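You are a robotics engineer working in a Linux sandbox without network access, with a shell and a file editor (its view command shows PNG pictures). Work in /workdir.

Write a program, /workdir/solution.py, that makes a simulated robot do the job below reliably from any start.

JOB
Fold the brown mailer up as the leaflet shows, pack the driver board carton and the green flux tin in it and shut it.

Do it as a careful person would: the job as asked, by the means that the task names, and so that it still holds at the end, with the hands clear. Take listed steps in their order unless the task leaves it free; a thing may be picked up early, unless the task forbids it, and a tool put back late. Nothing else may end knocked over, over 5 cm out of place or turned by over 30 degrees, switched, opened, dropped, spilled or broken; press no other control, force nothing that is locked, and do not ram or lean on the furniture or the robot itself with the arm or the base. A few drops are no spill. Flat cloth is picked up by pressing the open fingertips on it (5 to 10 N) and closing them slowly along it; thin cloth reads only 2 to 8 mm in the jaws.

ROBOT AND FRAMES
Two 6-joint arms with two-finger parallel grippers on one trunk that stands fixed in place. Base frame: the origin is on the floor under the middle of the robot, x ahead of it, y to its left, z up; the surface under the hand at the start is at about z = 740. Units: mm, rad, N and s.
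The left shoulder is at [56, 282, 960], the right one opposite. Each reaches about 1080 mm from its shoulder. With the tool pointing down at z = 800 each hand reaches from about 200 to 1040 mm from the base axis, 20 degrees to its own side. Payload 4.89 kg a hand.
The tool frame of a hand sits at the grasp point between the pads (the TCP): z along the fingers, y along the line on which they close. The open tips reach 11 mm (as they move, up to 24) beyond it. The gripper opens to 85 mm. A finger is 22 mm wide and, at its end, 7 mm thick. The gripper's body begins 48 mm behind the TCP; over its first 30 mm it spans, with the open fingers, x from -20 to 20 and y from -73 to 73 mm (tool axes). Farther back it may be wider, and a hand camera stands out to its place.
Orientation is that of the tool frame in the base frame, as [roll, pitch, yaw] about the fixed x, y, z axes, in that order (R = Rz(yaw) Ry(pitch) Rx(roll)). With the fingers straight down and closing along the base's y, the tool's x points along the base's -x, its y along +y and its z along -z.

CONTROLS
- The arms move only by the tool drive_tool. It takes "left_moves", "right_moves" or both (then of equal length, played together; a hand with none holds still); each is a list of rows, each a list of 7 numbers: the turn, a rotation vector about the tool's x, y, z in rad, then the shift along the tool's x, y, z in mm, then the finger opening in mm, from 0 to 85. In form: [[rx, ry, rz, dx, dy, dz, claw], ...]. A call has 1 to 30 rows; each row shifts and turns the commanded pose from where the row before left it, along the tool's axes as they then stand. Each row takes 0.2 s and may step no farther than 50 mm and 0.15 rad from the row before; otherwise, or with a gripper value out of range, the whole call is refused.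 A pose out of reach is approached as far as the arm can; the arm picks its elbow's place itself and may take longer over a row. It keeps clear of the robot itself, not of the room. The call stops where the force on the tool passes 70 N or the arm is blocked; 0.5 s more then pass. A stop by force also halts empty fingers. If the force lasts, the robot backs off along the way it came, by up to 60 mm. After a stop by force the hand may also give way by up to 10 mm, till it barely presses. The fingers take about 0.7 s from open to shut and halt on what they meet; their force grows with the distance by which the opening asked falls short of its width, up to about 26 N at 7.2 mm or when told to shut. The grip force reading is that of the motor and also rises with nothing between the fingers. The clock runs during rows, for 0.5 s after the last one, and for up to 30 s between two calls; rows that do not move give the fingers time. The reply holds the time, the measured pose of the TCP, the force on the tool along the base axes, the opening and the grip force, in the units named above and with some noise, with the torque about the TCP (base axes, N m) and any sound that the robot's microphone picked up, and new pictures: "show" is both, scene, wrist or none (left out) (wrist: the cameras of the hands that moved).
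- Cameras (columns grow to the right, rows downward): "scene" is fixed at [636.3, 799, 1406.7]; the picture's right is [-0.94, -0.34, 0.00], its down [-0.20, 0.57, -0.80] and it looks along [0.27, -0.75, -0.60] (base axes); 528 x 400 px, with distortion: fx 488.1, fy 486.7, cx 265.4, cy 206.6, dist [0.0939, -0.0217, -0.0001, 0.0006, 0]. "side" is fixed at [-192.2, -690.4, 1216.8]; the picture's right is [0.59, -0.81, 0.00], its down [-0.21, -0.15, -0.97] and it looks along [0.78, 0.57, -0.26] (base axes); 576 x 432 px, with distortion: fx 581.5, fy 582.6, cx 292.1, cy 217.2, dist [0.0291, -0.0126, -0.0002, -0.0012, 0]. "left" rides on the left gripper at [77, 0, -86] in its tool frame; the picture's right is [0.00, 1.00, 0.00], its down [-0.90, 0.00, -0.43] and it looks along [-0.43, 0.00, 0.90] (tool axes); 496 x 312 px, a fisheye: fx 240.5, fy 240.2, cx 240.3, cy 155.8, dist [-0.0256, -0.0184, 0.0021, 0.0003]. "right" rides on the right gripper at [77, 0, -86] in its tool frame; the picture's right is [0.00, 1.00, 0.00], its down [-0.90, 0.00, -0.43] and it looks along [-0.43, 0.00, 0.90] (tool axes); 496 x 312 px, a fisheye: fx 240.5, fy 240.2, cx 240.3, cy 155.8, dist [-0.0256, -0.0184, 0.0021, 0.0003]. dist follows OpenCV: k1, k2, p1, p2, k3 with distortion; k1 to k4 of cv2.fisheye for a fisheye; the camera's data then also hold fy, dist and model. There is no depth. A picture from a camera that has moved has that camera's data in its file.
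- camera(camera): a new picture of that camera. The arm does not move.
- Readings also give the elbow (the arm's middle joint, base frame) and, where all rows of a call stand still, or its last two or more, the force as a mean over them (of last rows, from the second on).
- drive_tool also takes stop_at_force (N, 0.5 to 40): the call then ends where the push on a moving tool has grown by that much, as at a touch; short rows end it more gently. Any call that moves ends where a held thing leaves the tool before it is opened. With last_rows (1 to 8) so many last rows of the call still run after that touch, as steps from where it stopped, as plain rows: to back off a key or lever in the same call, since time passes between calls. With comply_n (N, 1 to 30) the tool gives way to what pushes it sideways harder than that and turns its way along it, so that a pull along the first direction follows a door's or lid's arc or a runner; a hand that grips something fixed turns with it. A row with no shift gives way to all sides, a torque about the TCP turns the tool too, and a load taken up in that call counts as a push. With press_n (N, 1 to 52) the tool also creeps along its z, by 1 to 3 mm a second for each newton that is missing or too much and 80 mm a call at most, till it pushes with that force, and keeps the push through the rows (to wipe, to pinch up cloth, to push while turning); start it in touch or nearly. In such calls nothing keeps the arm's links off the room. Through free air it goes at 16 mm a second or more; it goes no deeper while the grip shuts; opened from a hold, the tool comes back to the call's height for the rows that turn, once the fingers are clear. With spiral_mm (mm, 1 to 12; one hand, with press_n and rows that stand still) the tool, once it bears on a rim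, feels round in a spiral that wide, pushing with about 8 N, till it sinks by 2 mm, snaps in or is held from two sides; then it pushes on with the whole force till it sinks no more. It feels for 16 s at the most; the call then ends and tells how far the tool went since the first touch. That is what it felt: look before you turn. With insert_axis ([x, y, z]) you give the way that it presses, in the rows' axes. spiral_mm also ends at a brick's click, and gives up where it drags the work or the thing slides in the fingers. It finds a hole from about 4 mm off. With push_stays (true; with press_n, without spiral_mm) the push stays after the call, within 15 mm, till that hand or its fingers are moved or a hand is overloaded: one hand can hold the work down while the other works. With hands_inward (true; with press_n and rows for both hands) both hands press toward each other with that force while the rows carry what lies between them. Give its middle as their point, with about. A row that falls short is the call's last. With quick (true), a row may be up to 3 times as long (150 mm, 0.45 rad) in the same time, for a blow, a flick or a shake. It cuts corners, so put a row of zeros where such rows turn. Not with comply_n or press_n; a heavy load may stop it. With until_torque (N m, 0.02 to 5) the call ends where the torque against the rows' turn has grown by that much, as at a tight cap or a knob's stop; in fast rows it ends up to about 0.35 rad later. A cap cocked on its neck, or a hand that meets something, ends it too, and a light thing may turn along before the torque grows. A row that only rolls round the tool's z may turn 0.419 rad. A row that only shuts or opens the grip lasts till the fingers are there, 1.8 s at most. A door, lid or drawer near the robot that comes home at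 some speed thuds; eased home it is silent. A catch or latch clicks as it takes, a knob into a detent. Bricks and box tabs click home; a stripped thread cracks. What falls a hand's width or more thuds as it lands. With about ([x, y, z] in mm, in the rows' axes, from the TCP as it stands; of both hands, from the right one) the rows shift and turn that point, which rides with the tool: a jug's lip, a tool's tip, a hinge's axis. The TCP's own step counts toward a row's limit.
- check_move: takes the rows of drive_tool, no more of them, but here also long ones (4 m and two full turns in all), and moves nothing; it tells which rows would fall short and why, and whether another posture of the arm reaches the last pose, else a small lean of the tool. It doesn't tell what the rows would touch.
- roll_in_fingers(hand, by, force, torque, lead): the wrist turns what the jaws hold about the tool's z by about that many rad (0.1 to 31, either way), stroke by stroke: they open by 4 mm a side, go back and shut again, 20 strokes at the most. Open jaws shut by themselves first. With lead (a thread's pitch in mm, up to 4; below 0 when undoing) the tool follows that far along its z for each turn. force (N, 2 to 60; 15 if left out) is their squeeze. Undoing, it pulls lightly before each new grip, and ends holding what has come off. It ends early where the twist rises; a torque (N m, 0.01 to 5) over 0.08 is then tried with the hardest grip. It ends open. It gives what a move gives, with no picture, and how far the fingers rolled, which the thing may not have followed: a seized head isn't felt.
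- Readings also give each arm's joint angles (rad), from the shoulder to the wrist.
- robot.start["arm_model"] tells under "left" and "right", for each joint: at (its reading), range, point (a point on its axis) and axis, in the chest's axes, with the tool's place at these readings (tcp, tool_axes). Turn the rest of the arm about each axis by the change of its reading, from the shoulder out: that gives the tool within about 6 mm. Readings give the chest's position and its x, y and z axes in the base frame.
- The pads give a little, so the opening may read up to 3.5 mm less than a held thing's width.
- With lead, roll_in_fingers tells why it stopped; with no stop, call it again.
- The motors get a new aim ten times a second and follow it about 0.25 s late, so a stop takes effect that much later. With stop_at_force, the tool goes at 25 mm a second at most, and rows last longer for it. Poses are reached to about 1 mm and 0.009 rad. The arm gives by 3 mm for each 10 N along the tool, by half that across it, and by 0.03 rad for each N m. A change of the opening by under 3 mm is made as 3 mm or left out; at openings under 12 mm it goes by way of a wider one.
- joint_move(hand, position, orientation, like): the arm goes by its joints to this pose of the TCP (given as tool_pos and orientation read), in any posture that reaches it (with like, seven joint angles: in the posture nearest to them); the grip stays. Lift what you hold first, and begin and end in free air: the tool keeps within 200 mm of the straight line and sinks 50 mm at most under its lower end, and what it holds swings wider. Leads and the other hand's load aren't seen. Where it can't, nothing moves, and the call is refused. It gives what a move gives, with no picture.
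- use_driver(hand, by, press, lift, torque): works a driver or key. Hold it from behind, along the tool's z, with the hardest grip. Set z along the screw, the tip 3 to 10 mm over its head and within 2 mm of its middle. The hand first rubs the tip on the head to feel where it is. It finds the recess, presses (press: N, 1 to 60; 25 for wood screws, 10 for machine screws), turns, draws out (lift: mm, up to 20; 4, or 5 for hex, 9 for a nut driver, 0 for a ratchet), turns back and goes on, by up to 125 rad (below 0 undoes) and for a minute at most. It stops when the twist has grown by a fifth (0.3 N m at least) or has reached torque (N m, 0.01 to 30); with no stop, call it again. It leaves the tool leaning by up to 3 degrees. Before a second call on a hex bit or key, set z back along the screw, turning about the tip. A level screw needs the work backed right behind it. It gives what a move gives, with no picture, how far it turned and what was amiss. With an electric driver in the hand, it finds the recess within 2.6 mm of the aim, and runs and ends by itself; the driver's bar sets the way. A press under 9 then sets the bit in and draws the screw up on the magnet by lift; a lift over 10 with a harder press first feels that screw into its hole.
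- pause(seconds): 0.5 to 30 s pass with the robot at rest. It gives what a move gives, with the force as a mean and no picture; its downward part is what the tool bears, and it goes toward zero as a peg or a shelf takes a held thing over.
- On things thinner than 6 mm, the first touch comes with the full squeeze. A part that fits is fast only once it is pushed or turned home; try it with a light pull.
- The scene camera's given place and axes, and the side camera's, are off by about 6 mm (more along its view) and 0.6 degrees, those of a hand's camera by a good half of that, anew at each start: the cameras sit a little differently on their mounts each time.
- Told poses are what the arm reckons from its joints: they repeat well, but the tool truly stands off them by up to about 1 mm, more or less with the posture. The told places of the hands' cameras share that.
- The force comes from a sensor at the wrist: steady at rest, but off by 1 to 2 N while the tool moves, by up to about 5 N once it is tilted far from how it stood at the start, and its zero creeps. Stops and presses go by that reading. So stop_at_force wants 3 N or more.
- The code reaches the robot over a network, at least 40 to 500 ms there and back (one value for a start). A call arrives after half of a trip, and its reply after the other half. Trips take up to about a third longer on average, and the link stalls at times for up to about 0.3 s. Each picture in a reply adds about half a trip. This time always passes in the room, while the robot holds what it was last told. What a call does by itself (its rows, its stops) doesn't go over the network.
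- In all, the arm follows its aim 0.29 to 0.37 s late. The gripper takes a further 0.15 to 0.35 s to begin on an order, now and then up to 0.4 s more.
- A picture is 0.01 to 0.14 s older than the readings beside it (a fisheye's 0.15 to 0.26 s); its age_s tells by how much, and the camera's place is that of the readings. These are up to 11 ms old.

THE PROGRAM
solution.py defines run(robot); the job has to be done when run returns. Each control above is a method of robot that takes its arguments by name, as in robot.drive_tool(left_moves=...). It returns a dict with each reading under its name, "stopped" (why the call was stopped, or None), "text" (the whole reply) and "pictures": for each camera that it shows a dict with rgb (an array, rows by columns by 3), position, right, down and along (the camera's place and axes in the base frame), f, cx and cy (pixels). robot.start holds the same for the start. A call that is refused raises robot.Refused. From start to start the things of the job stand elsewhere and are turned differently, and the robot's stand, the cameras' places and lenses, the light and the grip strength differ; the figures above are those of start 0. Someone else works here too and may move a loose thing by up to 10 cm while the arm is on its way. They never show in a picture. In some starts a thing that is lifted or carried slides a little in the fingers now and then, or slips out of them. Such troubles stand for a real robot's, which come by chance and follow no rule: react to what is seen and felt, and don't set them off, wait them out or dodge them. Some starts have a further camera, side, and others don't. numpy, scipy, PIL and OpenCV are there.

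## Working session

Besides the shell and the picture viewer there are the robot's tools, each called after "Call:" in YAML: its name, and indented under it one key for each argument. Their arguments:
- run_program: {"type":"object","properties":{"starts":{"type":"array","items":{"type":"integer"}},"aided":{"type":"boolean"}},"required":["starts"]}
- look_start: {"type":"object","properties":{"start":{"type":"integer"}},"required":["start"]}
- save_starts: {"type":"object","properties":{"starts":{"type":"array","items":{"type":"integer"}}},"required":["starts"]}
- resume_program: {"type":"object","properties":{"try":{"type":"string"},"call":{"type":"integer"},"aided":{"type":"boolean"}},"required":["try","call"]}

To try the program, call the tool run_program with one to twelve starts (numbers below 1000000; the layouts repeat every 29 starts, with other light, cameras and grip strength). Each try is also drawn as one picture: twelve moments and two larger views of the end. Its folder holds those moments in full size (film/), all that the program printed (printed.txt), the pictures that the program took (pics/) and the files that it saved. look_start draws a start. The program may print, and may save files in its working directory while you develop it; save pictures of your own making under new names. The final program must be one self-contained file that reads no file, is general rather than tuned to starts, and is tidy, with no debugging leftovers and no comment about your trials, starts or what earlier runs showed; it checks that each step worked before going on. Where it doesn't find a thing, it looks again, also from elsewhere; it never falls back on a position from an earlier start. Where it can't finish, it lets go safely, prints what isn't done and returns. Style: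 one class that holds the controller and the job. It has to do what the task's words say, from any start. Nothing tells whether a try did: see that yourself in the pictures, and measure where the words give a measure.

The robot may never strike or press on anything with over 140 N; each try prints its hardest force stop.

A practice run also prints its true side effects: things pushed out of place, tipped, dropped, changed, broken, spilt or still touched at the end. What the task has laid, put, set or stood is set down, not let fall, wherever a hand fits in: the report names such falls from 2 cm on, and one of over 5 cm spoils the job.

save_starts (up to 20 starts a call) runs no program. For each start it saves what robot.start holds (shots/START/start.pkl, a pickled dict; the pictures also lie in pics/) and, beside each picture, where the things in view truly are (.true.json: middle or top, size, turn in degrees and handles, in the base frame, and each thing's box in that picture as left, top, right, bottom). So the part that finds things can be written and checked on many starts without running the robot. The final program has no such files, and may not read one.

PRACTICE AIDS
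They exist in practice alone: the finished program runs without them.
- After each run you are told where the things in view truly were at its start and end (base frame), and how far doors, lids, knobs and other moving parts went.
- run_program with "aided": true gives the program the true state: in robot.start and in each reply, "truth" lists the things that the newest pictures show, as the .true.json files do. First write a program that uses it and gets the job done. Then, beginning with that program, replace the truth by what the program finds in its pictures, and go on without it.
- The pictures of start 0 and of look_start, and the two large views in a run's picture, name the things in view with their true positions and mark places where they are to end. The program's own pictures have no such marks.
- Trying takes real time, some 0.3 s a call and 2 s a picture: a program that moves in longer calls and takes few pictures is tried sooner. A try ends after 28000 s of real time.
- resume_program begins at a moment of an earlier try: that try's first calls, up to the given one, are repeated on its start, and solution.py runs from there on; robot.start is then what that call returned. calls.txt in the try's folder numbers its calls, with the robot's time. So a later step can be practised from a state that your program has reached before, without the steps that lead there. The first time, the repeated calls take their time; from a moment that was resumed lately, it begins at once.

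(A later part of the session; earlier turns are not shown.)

```bash
cd /workdir && cat src/b_move.py src/c_see.py
```

```text
class MailerJob:
    """Drives the robot, keeps track of the mailer and does the job step by step."""

    def __init__(self, robot):
        self.robot = robot
        self.reading = robot.start
        self.shoulder = {hand: np.add(robot.start['chest position'], robot.start['arm_model'][hand]['point'][0])
                         for hand in SIDE}
        self.aim = {hand: (*self.measured(hand), OPEN) for hand in SIDE}
        self.off_aim = set()
        self.heard = ''
        self.holder = None
        self.carrier = None
        self.state = dict.fromkeys([*POSE_LEEWAY, *PANELS, *self.mount_leeway()], 0.0)
        self.table_tint = {}
        self.edge = None
        self.items = {}

    # ---- moving ----

    def measured(self, hand):
        return (vec(*self.reading[f'{hand}_tool_pos']),
                Rotation.from_euler('xyz', self.reading[f'{hand}_orientation']).as_matrix())

    def gap(self, hand):
        return self.reading[f'{hand}_finger_gap']

    def force(self, hand):
        return vec(*self.reading[f'{hand}_ft_force'])

    def drive(self, paths, step=40, hold=0, **options):
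        """Drives the hands through their poses (TCP, tool axes, opening). Tells if a touch ended it."""
        track = plan_track({hand: [self.aim[hand], *poses] for hand, poses in paths.items()}, step)
        track += track[-1:] * hold
        while track:
            rows, track = track[:30], track[30:]
            moves = {f'{hand}_moves': rows_along([self.aim[hand], *(row[hand] for row in rows)]) for hand in paths}
            self.reading = self.robot.drive_tool(**moves, **options)
            self.heard += self.reading.get('heard') or ''
            stop, pressing = self.reading['stopped'], 'press_n' in options
            short = not pressing and any(np.linalg.norm(self.measured(hand)[0] - rows[-1][hand][0]) > 25
                                         for hand in paths)
            for hand in paths:
                unsure = stop or pressing or short or hand in self.off_aim
                self.aim[hand] = (*self.measured(hand), rows[-1][hand][2]) if unsure else rows[-1][hand]
            self.off_aim = self.off_aim | set(paths) if pressing or short else self.off_aim - set(paths)
            if stop and 'left the tool' in stop:
                number = re.search(r'row (\d+)', stop)
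                track = rows[int(number[1]) - 1 if number else -1:] + track
                return self.drive({hand: [row[hand] for row in track] for hand in paths}, step, **options)
            if stop and 'stop_at_force' in options:
                return True
            if stop or short:
                raise Failed(stop or 'a pose is out of reach')
        return False

    def move(self, hand, *poses, **options):
        return self.drive({hand: poses}, **options)

    def press(self, hand, force, toward=-Z, hold=2, wipe=0.0):
        """Pushes along a direction of the box frame; the push stays until the hand moves."""
        axis = self.box_axes() @ unit(toward) @ self.aim[hand][1]
        self.move(hand, shifted(self.aim[hand], wipe), step=1.5, hold=hold, press_n=force, push_stays=True,
                  insert_axis=axis.tolist())

    def box_axes(self):
        return rot(Z, self.state['yaw'])

    def point(self, *xyz):
        """A point of the box frame in the base frame."""
        return vec(self.state['x'], self.state['y'], TABLE_Z) + self.box_axes() @ xyz

    def at(self, tip, axes, gap=0):
        """The pose that puts the fingertips at a point, with point and axes in the box frame."""
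        axes = self.box_axes() @ axes
        return self.point(*tip) - axes[:, 2] * tip_length(gap), axes, gap

    def resting(self, hand):
        return self.at((SIDE[hand] * 190, -70, 180), lean(SIDE[hand] * 30, -12))

    def withdraw(self, hand):
        """Lets go, backs out along the fingers and goes to wait beside the mailer."""
        if self.gap(hand) > 1.5 and self.aim[hand][2] == 0:
            self.move(hand, shifted(self.aim[hand], gap=min(self.gap(hand) + 26, OPEN)), hold=3)
        if hand == self.holder:
            self.holder = None
        if self.aim[hand][0][2] < TABLE_Z + 230:
            self.move(hand, shifted(self.aim[hand], -60 * self.aim[hand][1][:, 2] + 25 * Z))
        rise = max(0, TABLE_Z + 130 - self.aim[hand][0][2])
        self.move(hand, shifted(self.aim[hand], rise * Z), self.resting(hand))

    def stands(self, side):
        return self.state[f'{side} outer wall'] > 75

    def steady(self, hand):
        """Has one hand hold the mailer: by its side wall once that stands, before that by its floor."""
        if self.holder == hand:
            return
        if self.holder:
            self.withdraw(self.holder)
        self.holder, k = hand, SIDE[hand]
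        if not self.stands(hand):
            self.pin(hand, k * 30, 0, lean(k * 45, -4))
            return
        axes = lean(0, -26)
        self.move(hand, self.at((k * 89.5, -47, 110), axes, 45), self.at((k * 89.5, -9, 29), axes, 45))
        self.move(hand, self.at((k * 89.5, -9, 24), axes), hold=3)
        if not 5 < self.gap(hand) < 16:
            raise Failed(f'the {hand} wall is not between the fingers')

    def pin(self, hand, x, y, axes, force=30, heights=(70, 15, 0), step=40):
        """Presses the mailer onto the table with the shut fingertips."""
        level = CARD + standoff(axes, Z) + 1.5
        self.move(hand, *(self.at((x, y, level + z), axes) for z in heights), step=step)
        self.press(hand, force)

    # ---- seeing ----

    def picture(self, hand):
        """A new picture of a hand's camera, with maps of what its pixels show."""
        reply = self.robot.camera(camera=hand)
        view = dict(reply['pictures'][hand], hand=hand)
        view['axes'] = np.column_stack([view['right'], view['down'], view['along']])
        log = np.log(cv2.GaussianBlur(view['rgb'].astype(np.float32), (0, 0), 0.7) + 4)
        red, green, blue = log.transpose(2, 0, 1)
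        colour = np.dstack([red - blue, green - (red + blue) / 2, log.mean(axis=2)])
        known = self.unhidden(view)

        grid = np.stack(np.meshgrid(np.arange(650, 950, 5), np.arange(-250, 350, 5), TABLE_Z), -1)[:, :, 0]
        pixels = project(view, grid, self.state)
        on_table = sample(colour, pixels)[sample(known, pixels) > 0.9]
        if hand not in self.table_tint:
            self.table_tint[hand] = self.find_table_tint(on_table)
        tint = self.table_tint[hand]
        bare = on_table[np.linalg.norm(on_table[:, :2] - tint, axis=1) < 0.07, 2]
        level = np.median(bare) if len(bare) > 30 else np.median(colour[known > 0, 2])
        warm, greenish, light = (colour - vec(*tint, level)).astype(np.float32).transpose(2, 0, 1)

        known *= light > -1.3
        neutral = ramp(np.hypot(warm, 2 * greenish), 0.17, 0.09)
        maps = {
            'card': ramp(warm, 0.33, 0.45) * ramp(warm, 1.05, 0.85) * ramp(greenish, -0.02, 0.02),
            'table': neutral * ramp(light, 0.3, 0.15),
            'white': neutral * np.maximum(ramp(light, 0.1, 0.28), ramp(colour[..., 2], 5.45, 5.52)),
            'green': ramp(greenish - 0.5 * np.maximum(warm, 0), 0.06, 0.16),
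            'blue': ramp(warm, -0.2, -0.45) * ramp(greenish, 0.2, 0.1),
        }
        view.update({name: m * known for name, m in maps.items()}, known=known, warm=warm)
        return view

    @staticmethod
    def find_table_tint(colours):
        """The table's tint: the coolest one that covers a good share of the work area."""
        if len(colours) < 500:
            raise Failed('the table is not in view')
        warm = colours[:, 0]
        levels = np.percentile(warm, np.arange(1, 100))
        share = (np.abs(warm - levels[:, None]) < 0.04).mean(axis=1)
        level = levels[np.argmax(share > 0.3 * share.max())]
        return np.median(colours[np.abs(warm - level) < 0.1, :2], axis=0)

    def unhidden(self, view):
        """1 where a picture shows the room, 0 where it shows a hand or lies outside the lens."""
        rows, columns = np.indices(view['rgb'].shape[:2])
        hidden = (np.hypot(columns - view['cx'], rows - view['cy']) > 0.98 * view['f']).astype(np.uint8)
        for hand in SIDE:
            position, axes = self.measured(hand)
            for i, block in enumerate(hand_blocks(self.gap(hand))):
                corners = block @ axes.T + position
                if (hand, i) != (view['hand'], 1) and ((corners - view['position']) @ view['along']).max() > 0:
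                    dense = ((corners + corners[:, None]) / 2).reshape(-1, 3)
                    fill(hidden, cv2.convexHull(project(view, dense, self.state).astype(np.float32)))
        return 1 - cv2.dilate(hidden, np.ones((5, 5), np.uint8)).astype(np.float32)

    def top_view(self, views, middle, reach, step, height=0):
        """The views' maps, laid on a level plane; rows run along x and columns along y."""
        span = np.arange(-reach, reach + step / 2, step)
        grid = np.stack(np.meshgrid(middle[0] + span, middle[1] + span, TABLE_Z + height, indexing='ij'), -1)[:, :, 0]
        pixels = [project(view, grid, self.state) for view in views]
        top = {name: sum(sample(view[name], p) for view, p in zip(views, pixels))
               for name in ('known', 'card', 'table', 'white', 'green', 'blue')}
        count = np.maximum(top['known'], 1)
        return dict({name: m / count for name, m in top.items()}, grid=grid[..., :2])

    def find_edge(self, views):
        """Measures the x of the table's front edge, which the robot faces squarely."""
        top = self.top_view(views, (640, 60), 330, 1)
        table = top['table']
        floor = top['known'] - table - top['card']
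        step = np.r_[-np.ones(30), 0, np.ones(30)]
        contrast = np.correlate((table - floor).mean(axis=1), step, 'same')
        row = 150 + np.argmax(contrast[150:-150])
        band = slice(row - 15, row + 16)
        clean = (top['known'][band].min(axis=0) > 0.9) & (table[row + 8:row + 30].mean(axis=0) > 0.8) \
            & (top['card'][row - 30:row - 15].mean(axis=0) < 0.2)
        if clean.sum() < 30:
            return False
        profile = np.median(table[band, clean], axis=1)
        inside = ramp(profile, profile[:8].mean(), profile[-8:].mean())
        self.edge = top['grid'][row + 15, 0, 0] + 0.5 - inside.sum()
        return True

    def search_mailer(self, views, middle, reach, turn):
        """Sets the mailer's pose to the one, within reach and turn, that covers the most card."""
        step = 4
        top = self.top_view(views, middle, reach + 290, step, CARD)
        here = vec(self.state['x'], self.state['y'], 0)
        eye = np.mean([view['position'] for view in views], axis=0)

        def template(yaw):
            shape = np.zeros((161, 161), np.uint8)
            for rim in panel_rims(dict(self.state, yaw=yaw)):
                rays = rim[:, 0] - eye
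                shadow = eye + rays * (TABLE_Z + CARD - eye[2]) / rays[:, 2:]
                fill(shape, (shadow - here)[:, 1::-1] / step + 80)
            return [2.0 * shape - cv2.dilate(shape, np.ones((13, 13), np.uint8))]

        yaws = self.state['yaw'] + np.arange(-turn, turn + 1, 4)
        _, pixel, yaw = best_match([2 * top['card'] - top['known']], template, yaws)
        self.state.update(x=top['grid'][pixel][0], y=top['grid'][pixel][1], yaw=wrap(yaw))

    def outline_gaps(self, view, reach):
        """For the mailer's outline in a view: which rim points, their normals, and where the card ends."""
        rims = [project(view, rim, self.state) for rim in panel_rims(self.state)]
        shape = np.zeros(view['known'].shape, np.uint8)
        for rim in rims:
            fill(shape, rim[:, 0])
        points, ahead, above = np.concatenate(rims).transpose(1, 0, 2)
        normals = (ahead - points)[:, ::-1] * (1, -1)
        normals /= np.linalg.norm(normals, axis=1, keepdims=True) + 1e-9

        def across(image, offsets):
            return sample(image, points[:, None] + normals[:, None] * offsets[:, None])

        shape, near = shape.astype(np.float32), np.arange(2.0, 6.0)
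        side = across(shape, -near).mean(axis=1) - across(shape, near).mean(axis=1)
        normals *= np.where(side < 0, -1, 1)[:, None]
        offsets = np.arange(-reach - 3, reach + 3.1, 0.5)
        known = across(view['known'], offsets)
        card = 2 * across(view['card'], offsets) - known
        total = np.cumsum(np.pad(card, ((0, 0), (1, 0))), axis=1)
        at, width = np.arange(6, len(offsets) - 5), max(6, reach)
        step = 2 * total[:, at] - total[:, np.maximum(at - width, 0)] - total[:, np.minimum(at + width, len(offsets))]
        coarse = offsets[at[np.argmax(step - 0.02 * np.abs(offsets[at]), axis=1)]]
        close = np.abs(offsets - coarse[:, None]) <= 2.5
        slope = np.maximum(-np.gradient(across(view['warm'], offsets), axis=1), 0) ** 2 * close + 1e-12
        ends = slope @ offsets / slope.sum(axis=1) + 0.5 - np.abs(((above - points) * normals).sum(axis=1))
        ends[(step.max(axis=1) < 6) | (np.where(close, known, 1).min(axis=1) < 0.9)] = np.nan
        chosen = np.flatnonzero((np.abs(side) > 0.9) & (known[:, np.abs(offsets) < 3].min(axis=1) > 0.9))
        return chosen, normals[chosen], ends[chosen]

    def fit_mailer(self, views, free):
        """Fits the state's free entries, each given with its leeway, to the mailer's outline.

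        Returns the share of the outline in view that matches.
        """
        names, leeway = list(free), vec(*free.values())
        prior = vec(*(self.state[name] for name in names))
        for reach in (24, 16, 10, 6, 4, 3, 3):
            gaps = [self.outline_gaps(view, reach) for view in views]

            def along_normals(state):
                points = np.concatenate(panel_rims(state))[:, 0]
                return np.concatenate([(project(view, points[chosen], state) * normals).sum(axis=1)
                                       for view, (chosen, normals, _) in zip(views, gaps)])

            now = along_normals(self.state)
            errors = np.concatenate([ends for _, _, ends in gaps])
            found = np.isfinite(errors)
            if found.sum() < 25:
                return 0.0
            jacobian = np.column_stack([(along_normals({**self.state, name: self.state[name] + 0.1}) - now) / 0.1
                                        for name in names])[found]
            values, change = vec(*(self.state[name] for name in names)), np.zeros(len(names))
            for _ in range(6):
                weights = 0.5 / (1 + ((errors[found] - jacobian @ change) / (reach / 4)) ** 2) ** 2
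                normal = (jacobian.T * weights) @ jacobian + np.diag(leeway ** -2)
                change = np.linalg.solve(normal, (jacobian.T * weights) @ errors[found] + (prior - values) / leeway ** 2)
            self.state.update(zip(names, values + change))
        return np.sum(np.abs(errors[found] - jacobian @ change) < 1.5) / len(errors)

    def find_item(self, name, views, middle, reach, height=ITEM_HEIGHT):
        """The place and yaw of the carton or the tin within reach of middle, or None."""
        def match(views, middle, reach, step, yaws):
            top = self.top_view(views, middle, reach + 50, step, height)
            span = np.arange(-54, 55, step)
            gx, gy = np.meshgrid(span, span, indexing='ij')

            def carton(yaw):
                c, s = cos_sin(yaw)
                along, across = gx * c + gy * s, gy * c - gx * s
                top_face = (np.abs(along) < 39) & (np.abs(across) < 24)
                around = (np.abs(along) < 46) & (np.abs(across) < 31)
                band = top_face & (across > 10)
                return [4.0 * band - around, 1.5 * (top_face & ~band) - 0.75 * around, -1.0 * top_face]

            def tin(_):
                radius = np.hypot(gx, gy)
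                return [2.0 * (radius < 25.5) - (radius < 38)]

            if name == CARTON:
                score, pixel, yaw = best_match([top['blue'], top['white'], top['card']], carton, yaws)
            else:
                score, pixel, yaw = best_match([top['green']], tin, [0])
            return score, top['grid'][pixel], yaw, views

        by_hand = [[view for view in views if view['hand'] == hand] for hand in SIDE]
        _, place, yaw, views = max((match(group, middle, reach, 3, range(0, 360, 8)) for group in by_hand if group),
                                   key=lambda result: result[0])
        score, place, yaw, _ = match(views, place, 10, 1, yaw + np.arange(-8, 9, 2))
        return (place, yaw) if score > 0.5 else None
```

```bash
cd /workdir && cat src/d_look.py && sed -n 1,270p src/e_job.py
```

```text
    @staticmethod
    def mount_leeway():
        return {(hand, i): 3 if i < 3 else 0.35 for hand in SIDE for i in range(6)}

    def look(self, hand, place, target, camera_side):
        self.move(hand, camera_pose(place, target, camera_side), hold=3)
        return self.picture(hand)

    def look_from(self, hand, place, target, camera_side):
        """A picture from a place in the box frame."""
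        return self.look(hand, self.point(*place), self.point(*target), self.box_axes() @ camera_side)

    def survey(self, aside=0):
        """Pictures of the whole work area, by both hands."""
        views = []
        for x in (670, 850):
            self.drive({hand: [camera_pose(vec(595, y + aside, 1180), vec(x, y + aside, TABLE_Z), -X)]
                        for hand, y in ((LEFT, 205), (RIGHT, -120))}, hold=3)
            views += [self.picture(hand) for hand in SIDE]
        return views

    def find_things(self):
        """Finds the table's edge, the flat mailer, the carton and the tin."""
        views = []
        for aside in (0, -70, 70):
            views += self.survey(aside)
            self.search_mailer(views, (790, 150), 260, 180)
            self.items = {name: self.find_item(name, views, (820, 20), 340) for name in ITEM_WIDTH}
            if self.fit_mailer(views, POSE_LEEWAY) > 0.25 and self.find_edge(views) and all(self.items.values()):
                return views
        raise Failed('the mailer, the carton, the tin or the edge of the table is not to be seen')

    def find_blank(self, middle):
        """Measures the pose of the flat mailer, which is expected about middle."""
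        target = vec(middle[0] + 30, middle[1], TABLE_Z)
        self.drive({LEFT: [camera_pose(vec(min(target[0] - 60, 700), target[1], 1140), target, -X)],
                    RIGHT: [(vec(560, -200, 900), rot(Z, FOLD_YAW) @ lean(15, -15), 0)]}, hold=3)
        views = [self.picture(LEFT)]
        self.search_mailer(views, middle, 160, 180)
        if self.fit_mailer(views, POSE_LEEWAY) < 0.4:
            self.find_things()

    def calibrate(self):
        """Fits the cameras' mounts, the flat mailer's pose and the table's edge to views all round."""
        views = [self.look_from(hand, place, (0, 40, 0), side) for hand, place, side in (
            (LEFT, (70, 40, 380), X), (LEFT, (0, 20, 330), -Y), (LEFT, (-70, 40, 380), -X))]
        self.move(LEFT, self.resting(LEFT))
        views += [self.look_from(RIGHT, place, (20, 20, 0), side) for place, side in (
            ((130, -90, 310), -Y), ((200, 0, 310), X))]
        self.move(RIGHT, self.resting(RIGHT))
        if self.fit_mailer(views, {**POSE_LEEWAY, **self.mount_leeway()}) < 0.6 or not self.find_edge(views):
            raise Failed('the mailer does not match its outline')

    def inspect(self, station, *creases):
        """Measures the mailer's pose and the given creases in a picture from one of four stations."""
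        hand, *where = {
            'above': (LEFT, (0, -120, 420), (0, 20, 60), -Y),
            'level': (LEFT, (-290, -20, 190), (0, 0, 50), Z),
            LEFT: (LEFT, (-200, -10, 330), (-60, 0, 30), -X),
            RIGHT: (RIGHT, (200, -10, 330), (60, 0, 30), X)}[station]
        view = self.look_from(hand, *where)
        self.fit_folds(view, creases)
        return view

    def fit_folds(self, view, creases):
        return 1

    def expect(self, crease, least):
        if self.state[crease] < least:
            raise Failed(f'the {crease} has sprung back to {self.state[crease]:.0f} degrees')

    # ---- the carton and the tin ----

    def clearance(self, views, middle, reach, ignore=None):
        """A function that tells how far points about middle are from other things on the table."""
        top = self.top_view(views, middle, reach, 3)
        taken = (top['known'] - top['table'] - top['card'] > 0.5) & (top['grid'][..., 0] > self.edge)
        if ignore:
            taken &= np.linalg.norm(top['grid'] - self.items[ignore][0], axis=2) > ITEM_RADIUS[ignore] + 14
        taken = cv2.morphologyEx(taken.astype(np.uint8), cv2.MORPH_OPEN, np.ones((3, 3), np.uint8))
        distance = 3 * np.minimum(cv2.distanceTransform(1 - taken, cv2.DIST_L2, 5), 100)
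        return lambda points: sample(distance, (points - top['grid'][0, 0])[None, :, ::-1] / 3)[0]

    @staticmethod
    def grip_pose(name, place, heading, tilt, gap):
        """The pose of a hand round an item, leaning toward heading, as its camera does."""
        axes = rot(Z, heading + 90) @ lean(0, -tilt)
        tip = vec(*place, TABLE_Z + 3 + 11 * cos_sin(tilt)[1])
        return tip - axes[:, 2] * tip_length(ITEM_WIDTH[name]), axes, gap

    def choose_grip(self, name, place, yaw, room):
        """The best hand, heading and lean within reach; the grip that suits packing comes first."""
        choices = []
        for hand in SIDE:
            homeward = np.degrees(np.arctan2(*(self.shoulder[hand][:2] - place)[::-1]))
            for heading in yaw + np.arange(0, 360, 180 if name == CARTON else 15):
                c, s = cos_sin(heading)
                swing = abs(wrap(heading - homeward))
                for tilt in (PACK_LEAN, 29, 36):
                    tcp, axes, _ = self.grip_pose(name, place, heading, tilt, OPEN)
                    spare = REACH - np.linalg.norm(tcp + 110 * Z - 242 * axes[:, 2] - self.shoulder[hand])
                    low_parts = [(0, -62), (0, -48), (0, 48), (0, 62), *([(125, 0)] if tilt > PACK_LEAN else [])]
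                    crowding = max(0, 30 - room(place + vec(*low_parts) @ [[c, s], [-s, c]]).min())
                    cost = 100 * (hand == LEFT) + 3 * tilt + 2 * crowding + swing / 8 + 2 * max(0, 25 - spare)
                    if spare > 0 and swing < 110:
                        choices.append((cost, hand, heading, tilt))
        if not choices:
            raise Failed(f'the {name} is out of reach')
        return min(choices)[1:]

    def locate(self, name):
        """Looks for an item where it was last, then over the whole table. Returns the views."""
        place = vec(*self.items[name][0], TABLE_Z)
        views = [self.look(RIGHT, vec(min(place[0] - 110, 740), min(place[1] - 50, 0), 1090), place, -X)]
        found = self.find_item(name, views, place, 130)
        for aside in (0, -70, 70):
            if not found:
                views = self.survey(aside)
                found = self.find_item(name, views, (820, 20), 340)
                self.move(LEFT, self.resting(LEFT))
        if not found:
            raise Failed(f'the {name} is not to be seen')
        self.items[name] = found
        return views

    def pick(self, name):
        """Lifts an item off the table. Returns the hand and its lean."""
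        views = self.locate(name)
        room = self.clearance(views, self.items[name][0], 220, name)
        hand, heading, tilt = self.choose_grip(name, *self.items[name], room)
        if hand == LEFT:
            self.move(RIGHT, self.resting(RIGHT))
        place, yaw = self.items[name]
        self.move(hand, shifted(self.grip_pose(name, place, heading, tilt, OPEN), 110 * Z), hold=3)
        found = self.find_item(name, [self.picture(hand)], place, 120)
        self.items[name] = found or self.items[name]
        if not found or np.linalg.norm(found[0] - place) > 25:
            raise Failed(f'the {name} has moved')
        grip = self.grip_pose(name, found[0], heading + wrap(found[1] - yaw, 180), tilt, OPEN)
        self.move(hand, shifted(grip, 60 * Z), shifted(grip, 26 * Z))
        if self.move(hand, grip, step=5, stop_at_force=8):
            raise Failed(f'something is in the way of the {name}')
        self.move(hand, shifted(grip, gap=0), hold=3)
        self.carrier = hand
        self.check_grip(name)
        self.move(hand, shifted(grip, 75 * Z, 0), step=20)
        self.check_grip(name)
        return hand, heading, tilt

    def check_grip(self, name):
        if abs(self.gap(self.carrier) - ITEM_WIDTH[name] + 2) > 6:
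            raise Failed(f'the {name} is not in the fingers')

    def set_down(self, pose):
        """Lowers what is held toward a pose until it touches, and lets go. Returns how far short that was."""
        hand, self.carrier = self.carrier, None
        self.move(hand, shifted(pose, -3 * Z), step=4, stop_at_force=5)
        short = self.measured(hand)[0][2] - pose[0][2]
        self.move(hand, shifted(self.aim[hand], gap=min(self.gap(hand) + 13, OPEN)), hold=3)
        return short

    def in_the_way(self, places, radius, margin=0):
        """Which places lie in the flat mailer's way to the table's edge, or in the right arm's."""
        x, y = (np.atleast_2d(places) - (self.edge, FOLD_Y)).T
        turn = wrap(FOLD_YAW - self.state['yaw'])
        stations = [vec(*self.point(0, 20, 0)[:2], self.state['yaw']), vec(*self.blank_goal(turn), self.state['yaw']),
                    vec(*self.blank_goal(turn), self.state['yaw'] + turn), vec(*self.blank_goal(0), self.state['yaw'] + turn)]
        swept = []
        for a, b in zip(stations, stations[1:]):
            for *hub, yaw in np.linspace(a, b, 20):
                middle = hub - 20 * rot(Z, yaw)[:2, 1]
                swept += panel_rims(dict(self.state, x=middle[0], y=middle[1], yaw=yaw))
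        distance, _ = KDTree(np.concatenate(swept)[:, 0, :2]).query(np.atleast_2d(places))
        return (distance < radius + 15 + margin) | ((x < 190 + margin) & (y > -285 - margin)) | ((x < 55) & (y > -420))

    def park(self, name, views):
        """Puts an item on a free spot where the right hand can take it for packing."""
        middle = vec(self.edge + 230, FOLD_Y - 310)
        spots = middle + np.mgrid[-100:61:10, -130:71:10].reshape(2, -1).T
        cost = np.linalg.norm(spots - middle, axis=1) + 5 * np.maximum(90 - self.clearance(views, middle, 240, name)(spots), 0)
        spot = spots[np.argmin(cost + 1000 * self.in_the_way(spots, ITEM_RADIUS[name], 15))]
        hand, heading, tilt = self.pick(name)
        homeward = np.degrees(np.arctan2(*(self.shoulder[RIGHT][:2] - spot)[::-1]))
        pose = self.grip_pose(name, spot, homeward if hand == RIGHT else 180, tilt, 0)
        self.move(hand, shifted(pose, 75 * Z), shifted(pose, 15 * Z), step=25)
        self.check_grip(name)
        self.set_down(pose)
        self.items[name] = (spot, homeward)
        self.move(hand, shifted(self.aim[hand], 130 * Z))

    def clear_the_way(self):
        """Finds the things, and parks those items that are in the way."""
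        for _ in range(5):
            views = self.find_things()
            names = [name for name, (place, _) in self.items.items() if self.in_the_way(place, ITEM_RADIUS[name])[0]]
            if not names:
                return
            self.park(names[0], views)
        raise Failed('the way is not clear')

    def pack(self, name):
        """Sets an item on its side of the box's floor, tilted so that the hand clears the wall."""
        if self.holder:
            self.withdraw(self.holder)
        self.inspect('above')
        self.move(LEFT, self.resting(LEFT))
        views = self.locate(name)
        room = self.clearance(views, self.items[name][0], 220, name)
        if self.choose_grip(name, *self.items[name], room)[::2] != (RIGHT, PACK_LEAN):
            self.park(name, views)
        self.pick(name)
        spot, tilt = ITEM_SPOT[name], rot(Y, -np.sign(ITEM_SPOT[name]) * PACK_TILT)

        def over(x, y, z):
            tip = tilt @ vec(0, 0, 3 + 11 * cos_sin(PACK_LEAN)[1])
            low = CARD + ITEM_WIDTH[name] / 2 * cos_sin(PACK_TILT)[1]
            return shifted(self.at(tip + (x, y, low + z), tilt @ lean(0, -PACK_LEAN), ITEM_WIDTH[name]), gap=0)

        self.move(RIGHT, over(180, -50, 80), over(spot, -45, 75), over(spot, -9, 68), step=25)
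        self.check_grip(name)
        if self.move(RIGHT, over(spot, -8, 55), over(spot, 0, 25), step=5, stop_at_force=8):
            raise Failed(f'the {name} does not go into the box')
        self.set_down(over(spot, 0, 0))
        gap = self.aim[RIGHT][2]
        self.move(RIGHT, *(shifted(pose, gap=gap) for pose in (over(spot, 0, 20), over(spot, -12, 65), over(spot, -50, 110))),
                  self.resting(RIGHT))
        found = self.find_item(name, [self.inspect('above')], self.point(0, 0, 0), 70, CARD + ITEM_HEIGHT)
        if not found:
            raise Failed(f'the {name} is not in the box')

    # ---- the flat mailer ----

    def blank_goal(self, turn):
        """Where the flat mailer's middle is to go: a place with room to turn, then the table's edge."""
        return vec(self.edge + 150, FOLD_Y + 25) if abs(turn) > 20 else vec(self.edge + 69, FOLD_Y + 5)

    def slide_blank(self, slack):
        """Drags the flat mailer with the fingertips until its front wall overhangs the table's edge.

        The card slips under the fingers, and follows them by about two thirds.
        """
        follows = 0.65
        for _ in range(12):
            turn = wrap(FOLD_YAW - self.state['yaw'])
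            hub = self.point(0, 20, 0)[:2]
            shift = self.blank_goal(turn) - hub
            if np.all(np.abs([turn, *shift]) < slack * vec(0.5, 1, 3)):
                return
            travel = shift / follows
            if np.linalg.norm(shift) > 30:
                shift, travel = vec(shift, travel) * min(1, 130 / np.linalg.norm(shift))
                strokes = {LEFT: [hub + (shift - travel) / 2, hub + (shift + travel) / 2]}
            else:
                sweep = np.clip(turn / follows, -100, 100)
                travel *= min(1, 20 / (np.linalg.norm(travel) + 0.1))
                strokes = {hand: [hub + travel * (t + 0.3) - k * 110 * vec(*cos_sin(90 + sweep * t))
                                  for t in np.linspace(-0.5, 0.5, int(abs(sweep) / 8) + 2)] for hand, k in SIDE.items()}
            self.stroke(strokes)
            self.find_blank(hub + shift)
        raise Failed('the mailer does not slide into place')

    def stroke(self, strokes):
        """Draws the shut fingertips along lines on the flat mailer, pressed on with about 10 N."""
        def on_card(hand, place, height):
            axes = rot(Z, FOLD_YAW) @ lean(SIDE[hand] * 15, -15)
            tip = vec(*place, TABLE_Z + CARD / 2 + standoff(axes, Z) + height)
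            return tip - axes[:, 2] * tip_length(0), axes, 0

        self.drive({hand: [on_card(hand, line[0], z) for z in (60, 8)] for hand, line in strokes.items()}, hold=2)
        unloaded = {hand: self.force(hand)[2] for hand in strokes}
        self.drive({hand: [on_card(hand, line[0], -5)] for hand, line in strokes.items()}, step=5, hold=2)
        height = {hand: -5 + 0.3 * (self.force(hand)[2] - unloaded[hand] - 10) for hand in strokes}
        self.drive({hand: [on_card(hand, place, height[hand]) for place in line] for hand, line in strokes.items()},
                   step=8, hold=1)
        self.drive({hand: [on_card(hand, line[-1], 50)] for hand, line in strokes.items()})

    def place_blank(self):
        self.find_blank(self.point(0, 20, 0))
        self.slide_blank(slack=12)
        self.calibrate()
        self.slide_blank(slack=3)

    # ---- folding ----

    def on_back_wall(self, angle, radius=44, x=35, to_x=-18, off=0):
        axes = lean(to_x, np.interp(angle, [90, 125, 160], [30, 14, 0]), 90)
        y, z = on_arc(angle, radius, standoff(axes, vec(0, *on_arc(angle, 0, 1))) + off)
        return self.at((x, 56.5 + y, 1.5 + z), axes)

    def round_the_lid(self):
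        """The left hand's way from the back of the upright wall to above the mailer."""
        return [self.on_back_wall(90, off=18), self.on_back_wall(90, 110, off=45),
                self.at((-130, 155, 230), lean(-30, 10, 70)), self.at((-130, 70, 300), lean(-20, 0, 40))]

    def raise_back_wall(self):
        """The right hand tips the lid up over the table's edge; the left gets under it and folds it over."""
        def under_lid(angle):
            y, z = on_arc(angle, 190, np.interp(angle, [15, 40, 100], [44, 29, 15]))
            return self.at((-58, 56.5 + y, 1.5 + z), slant(180, 55, vec(0, *cos_sin(min(1.2 * angle, 90)))))

        beside, low, on_wall = slant(180, 55, Y), slant(-73, 66, -Z), self.on_back_wall
        self.drive({LEFT: [self.at((-150, 150, 120), lean(-35, 0, 80)), self.at((-105, 243, 70), beside),
                           self.at((-100, 243, 17), beside)],
                    RIGHT: [self.at((110, -120, 150), slant(-60, 35, -Y)), self.at((30, -95, 60), low),
                            self.at((30, -95, 16), low)]})
        self.move(RIGHT, self.at((30, -95, -7), low), step=6)
        self.move(LEFT, self.at((-58, 243, 17), beside), step=15)
        self.move(RIGHT, self.at((30, -95, 25), low), step=14)
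        self.pin(RIGHT, 76, -23, low, heights=(28, 0), step=14)
        self.move(LEFT, *map(under_lid, range(20, 91, 7)))
        self.move(LEFT, *map(under_lid, np.linspace(97, 132, 5)),
                  on_wall(130, 150, -30, -28), on_wall(128, 100, 0, -20), on_wall(126), step=25)
        self.move(LEFT, *map(on_wall, np.linspace(131, 150, 5)), hold=5)
        self.move(LEFT, on_wall(125), on_wall(100, off=5), *self.round_the_lid())
        self.move(RIGHT, shifted(self.aim[RIGHT], 35 * Z))
        self.move(RIGHT, self.at((150, -70, 90), lean(35, -35)), self.resting(RIGHT))
        self.state['back wall'] = 78
        self.inspect('above', 'back wall')
        self.expect('back wall', 60)

    def crease_back_wall(self):
        """Presses the back wall nearly flat, so that it springs back to square."""
        on_wall = self.on_back_wall
        self.pin(RIGHT, 152, -20, lean(45, -4), 35)
        self.move(LEFT, *self.round_the_lid()[::-1])
        self.move(LEFT, *map(on_wall, np.linspace(95, 155, 9)), step=15)
        self.move(LEFT, on_wall(155, off=-11), step=4, hold=12)
        self.move(LEFT, on_wall(150, off=3), on_wall(125), on_wall(100, off=5), *self.round_the_lid())
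        self.withdraw(RIGHT)
        self.state.update({'back wall': 89, 'left back ear': -20, 'right back ear': -20})
        self.inspect('above', 'back wall')
        self.expect('back wall', 84)

    def fold_front_wall(self):
        """The right hand comes up under the overhanging wall while the left holds the floor down."""
        def on_wall(angle, off=0):
            axes = lean(np.interp(angle, [60, 150], [8, 25]), np.interp(angle, [0, 60, 150], [-65, -58, -5]))
            normal = vec(0, *on_arc(angle, 0, 1)) * (1, -1, 1)
            y, z = on_arc(angle, 42, standoff(axes, normal) + off + np.interp(angle, [0, 30], [8, 0]))
            return self.at((55, -56.5 - y, 1.5 + z), axes)
```

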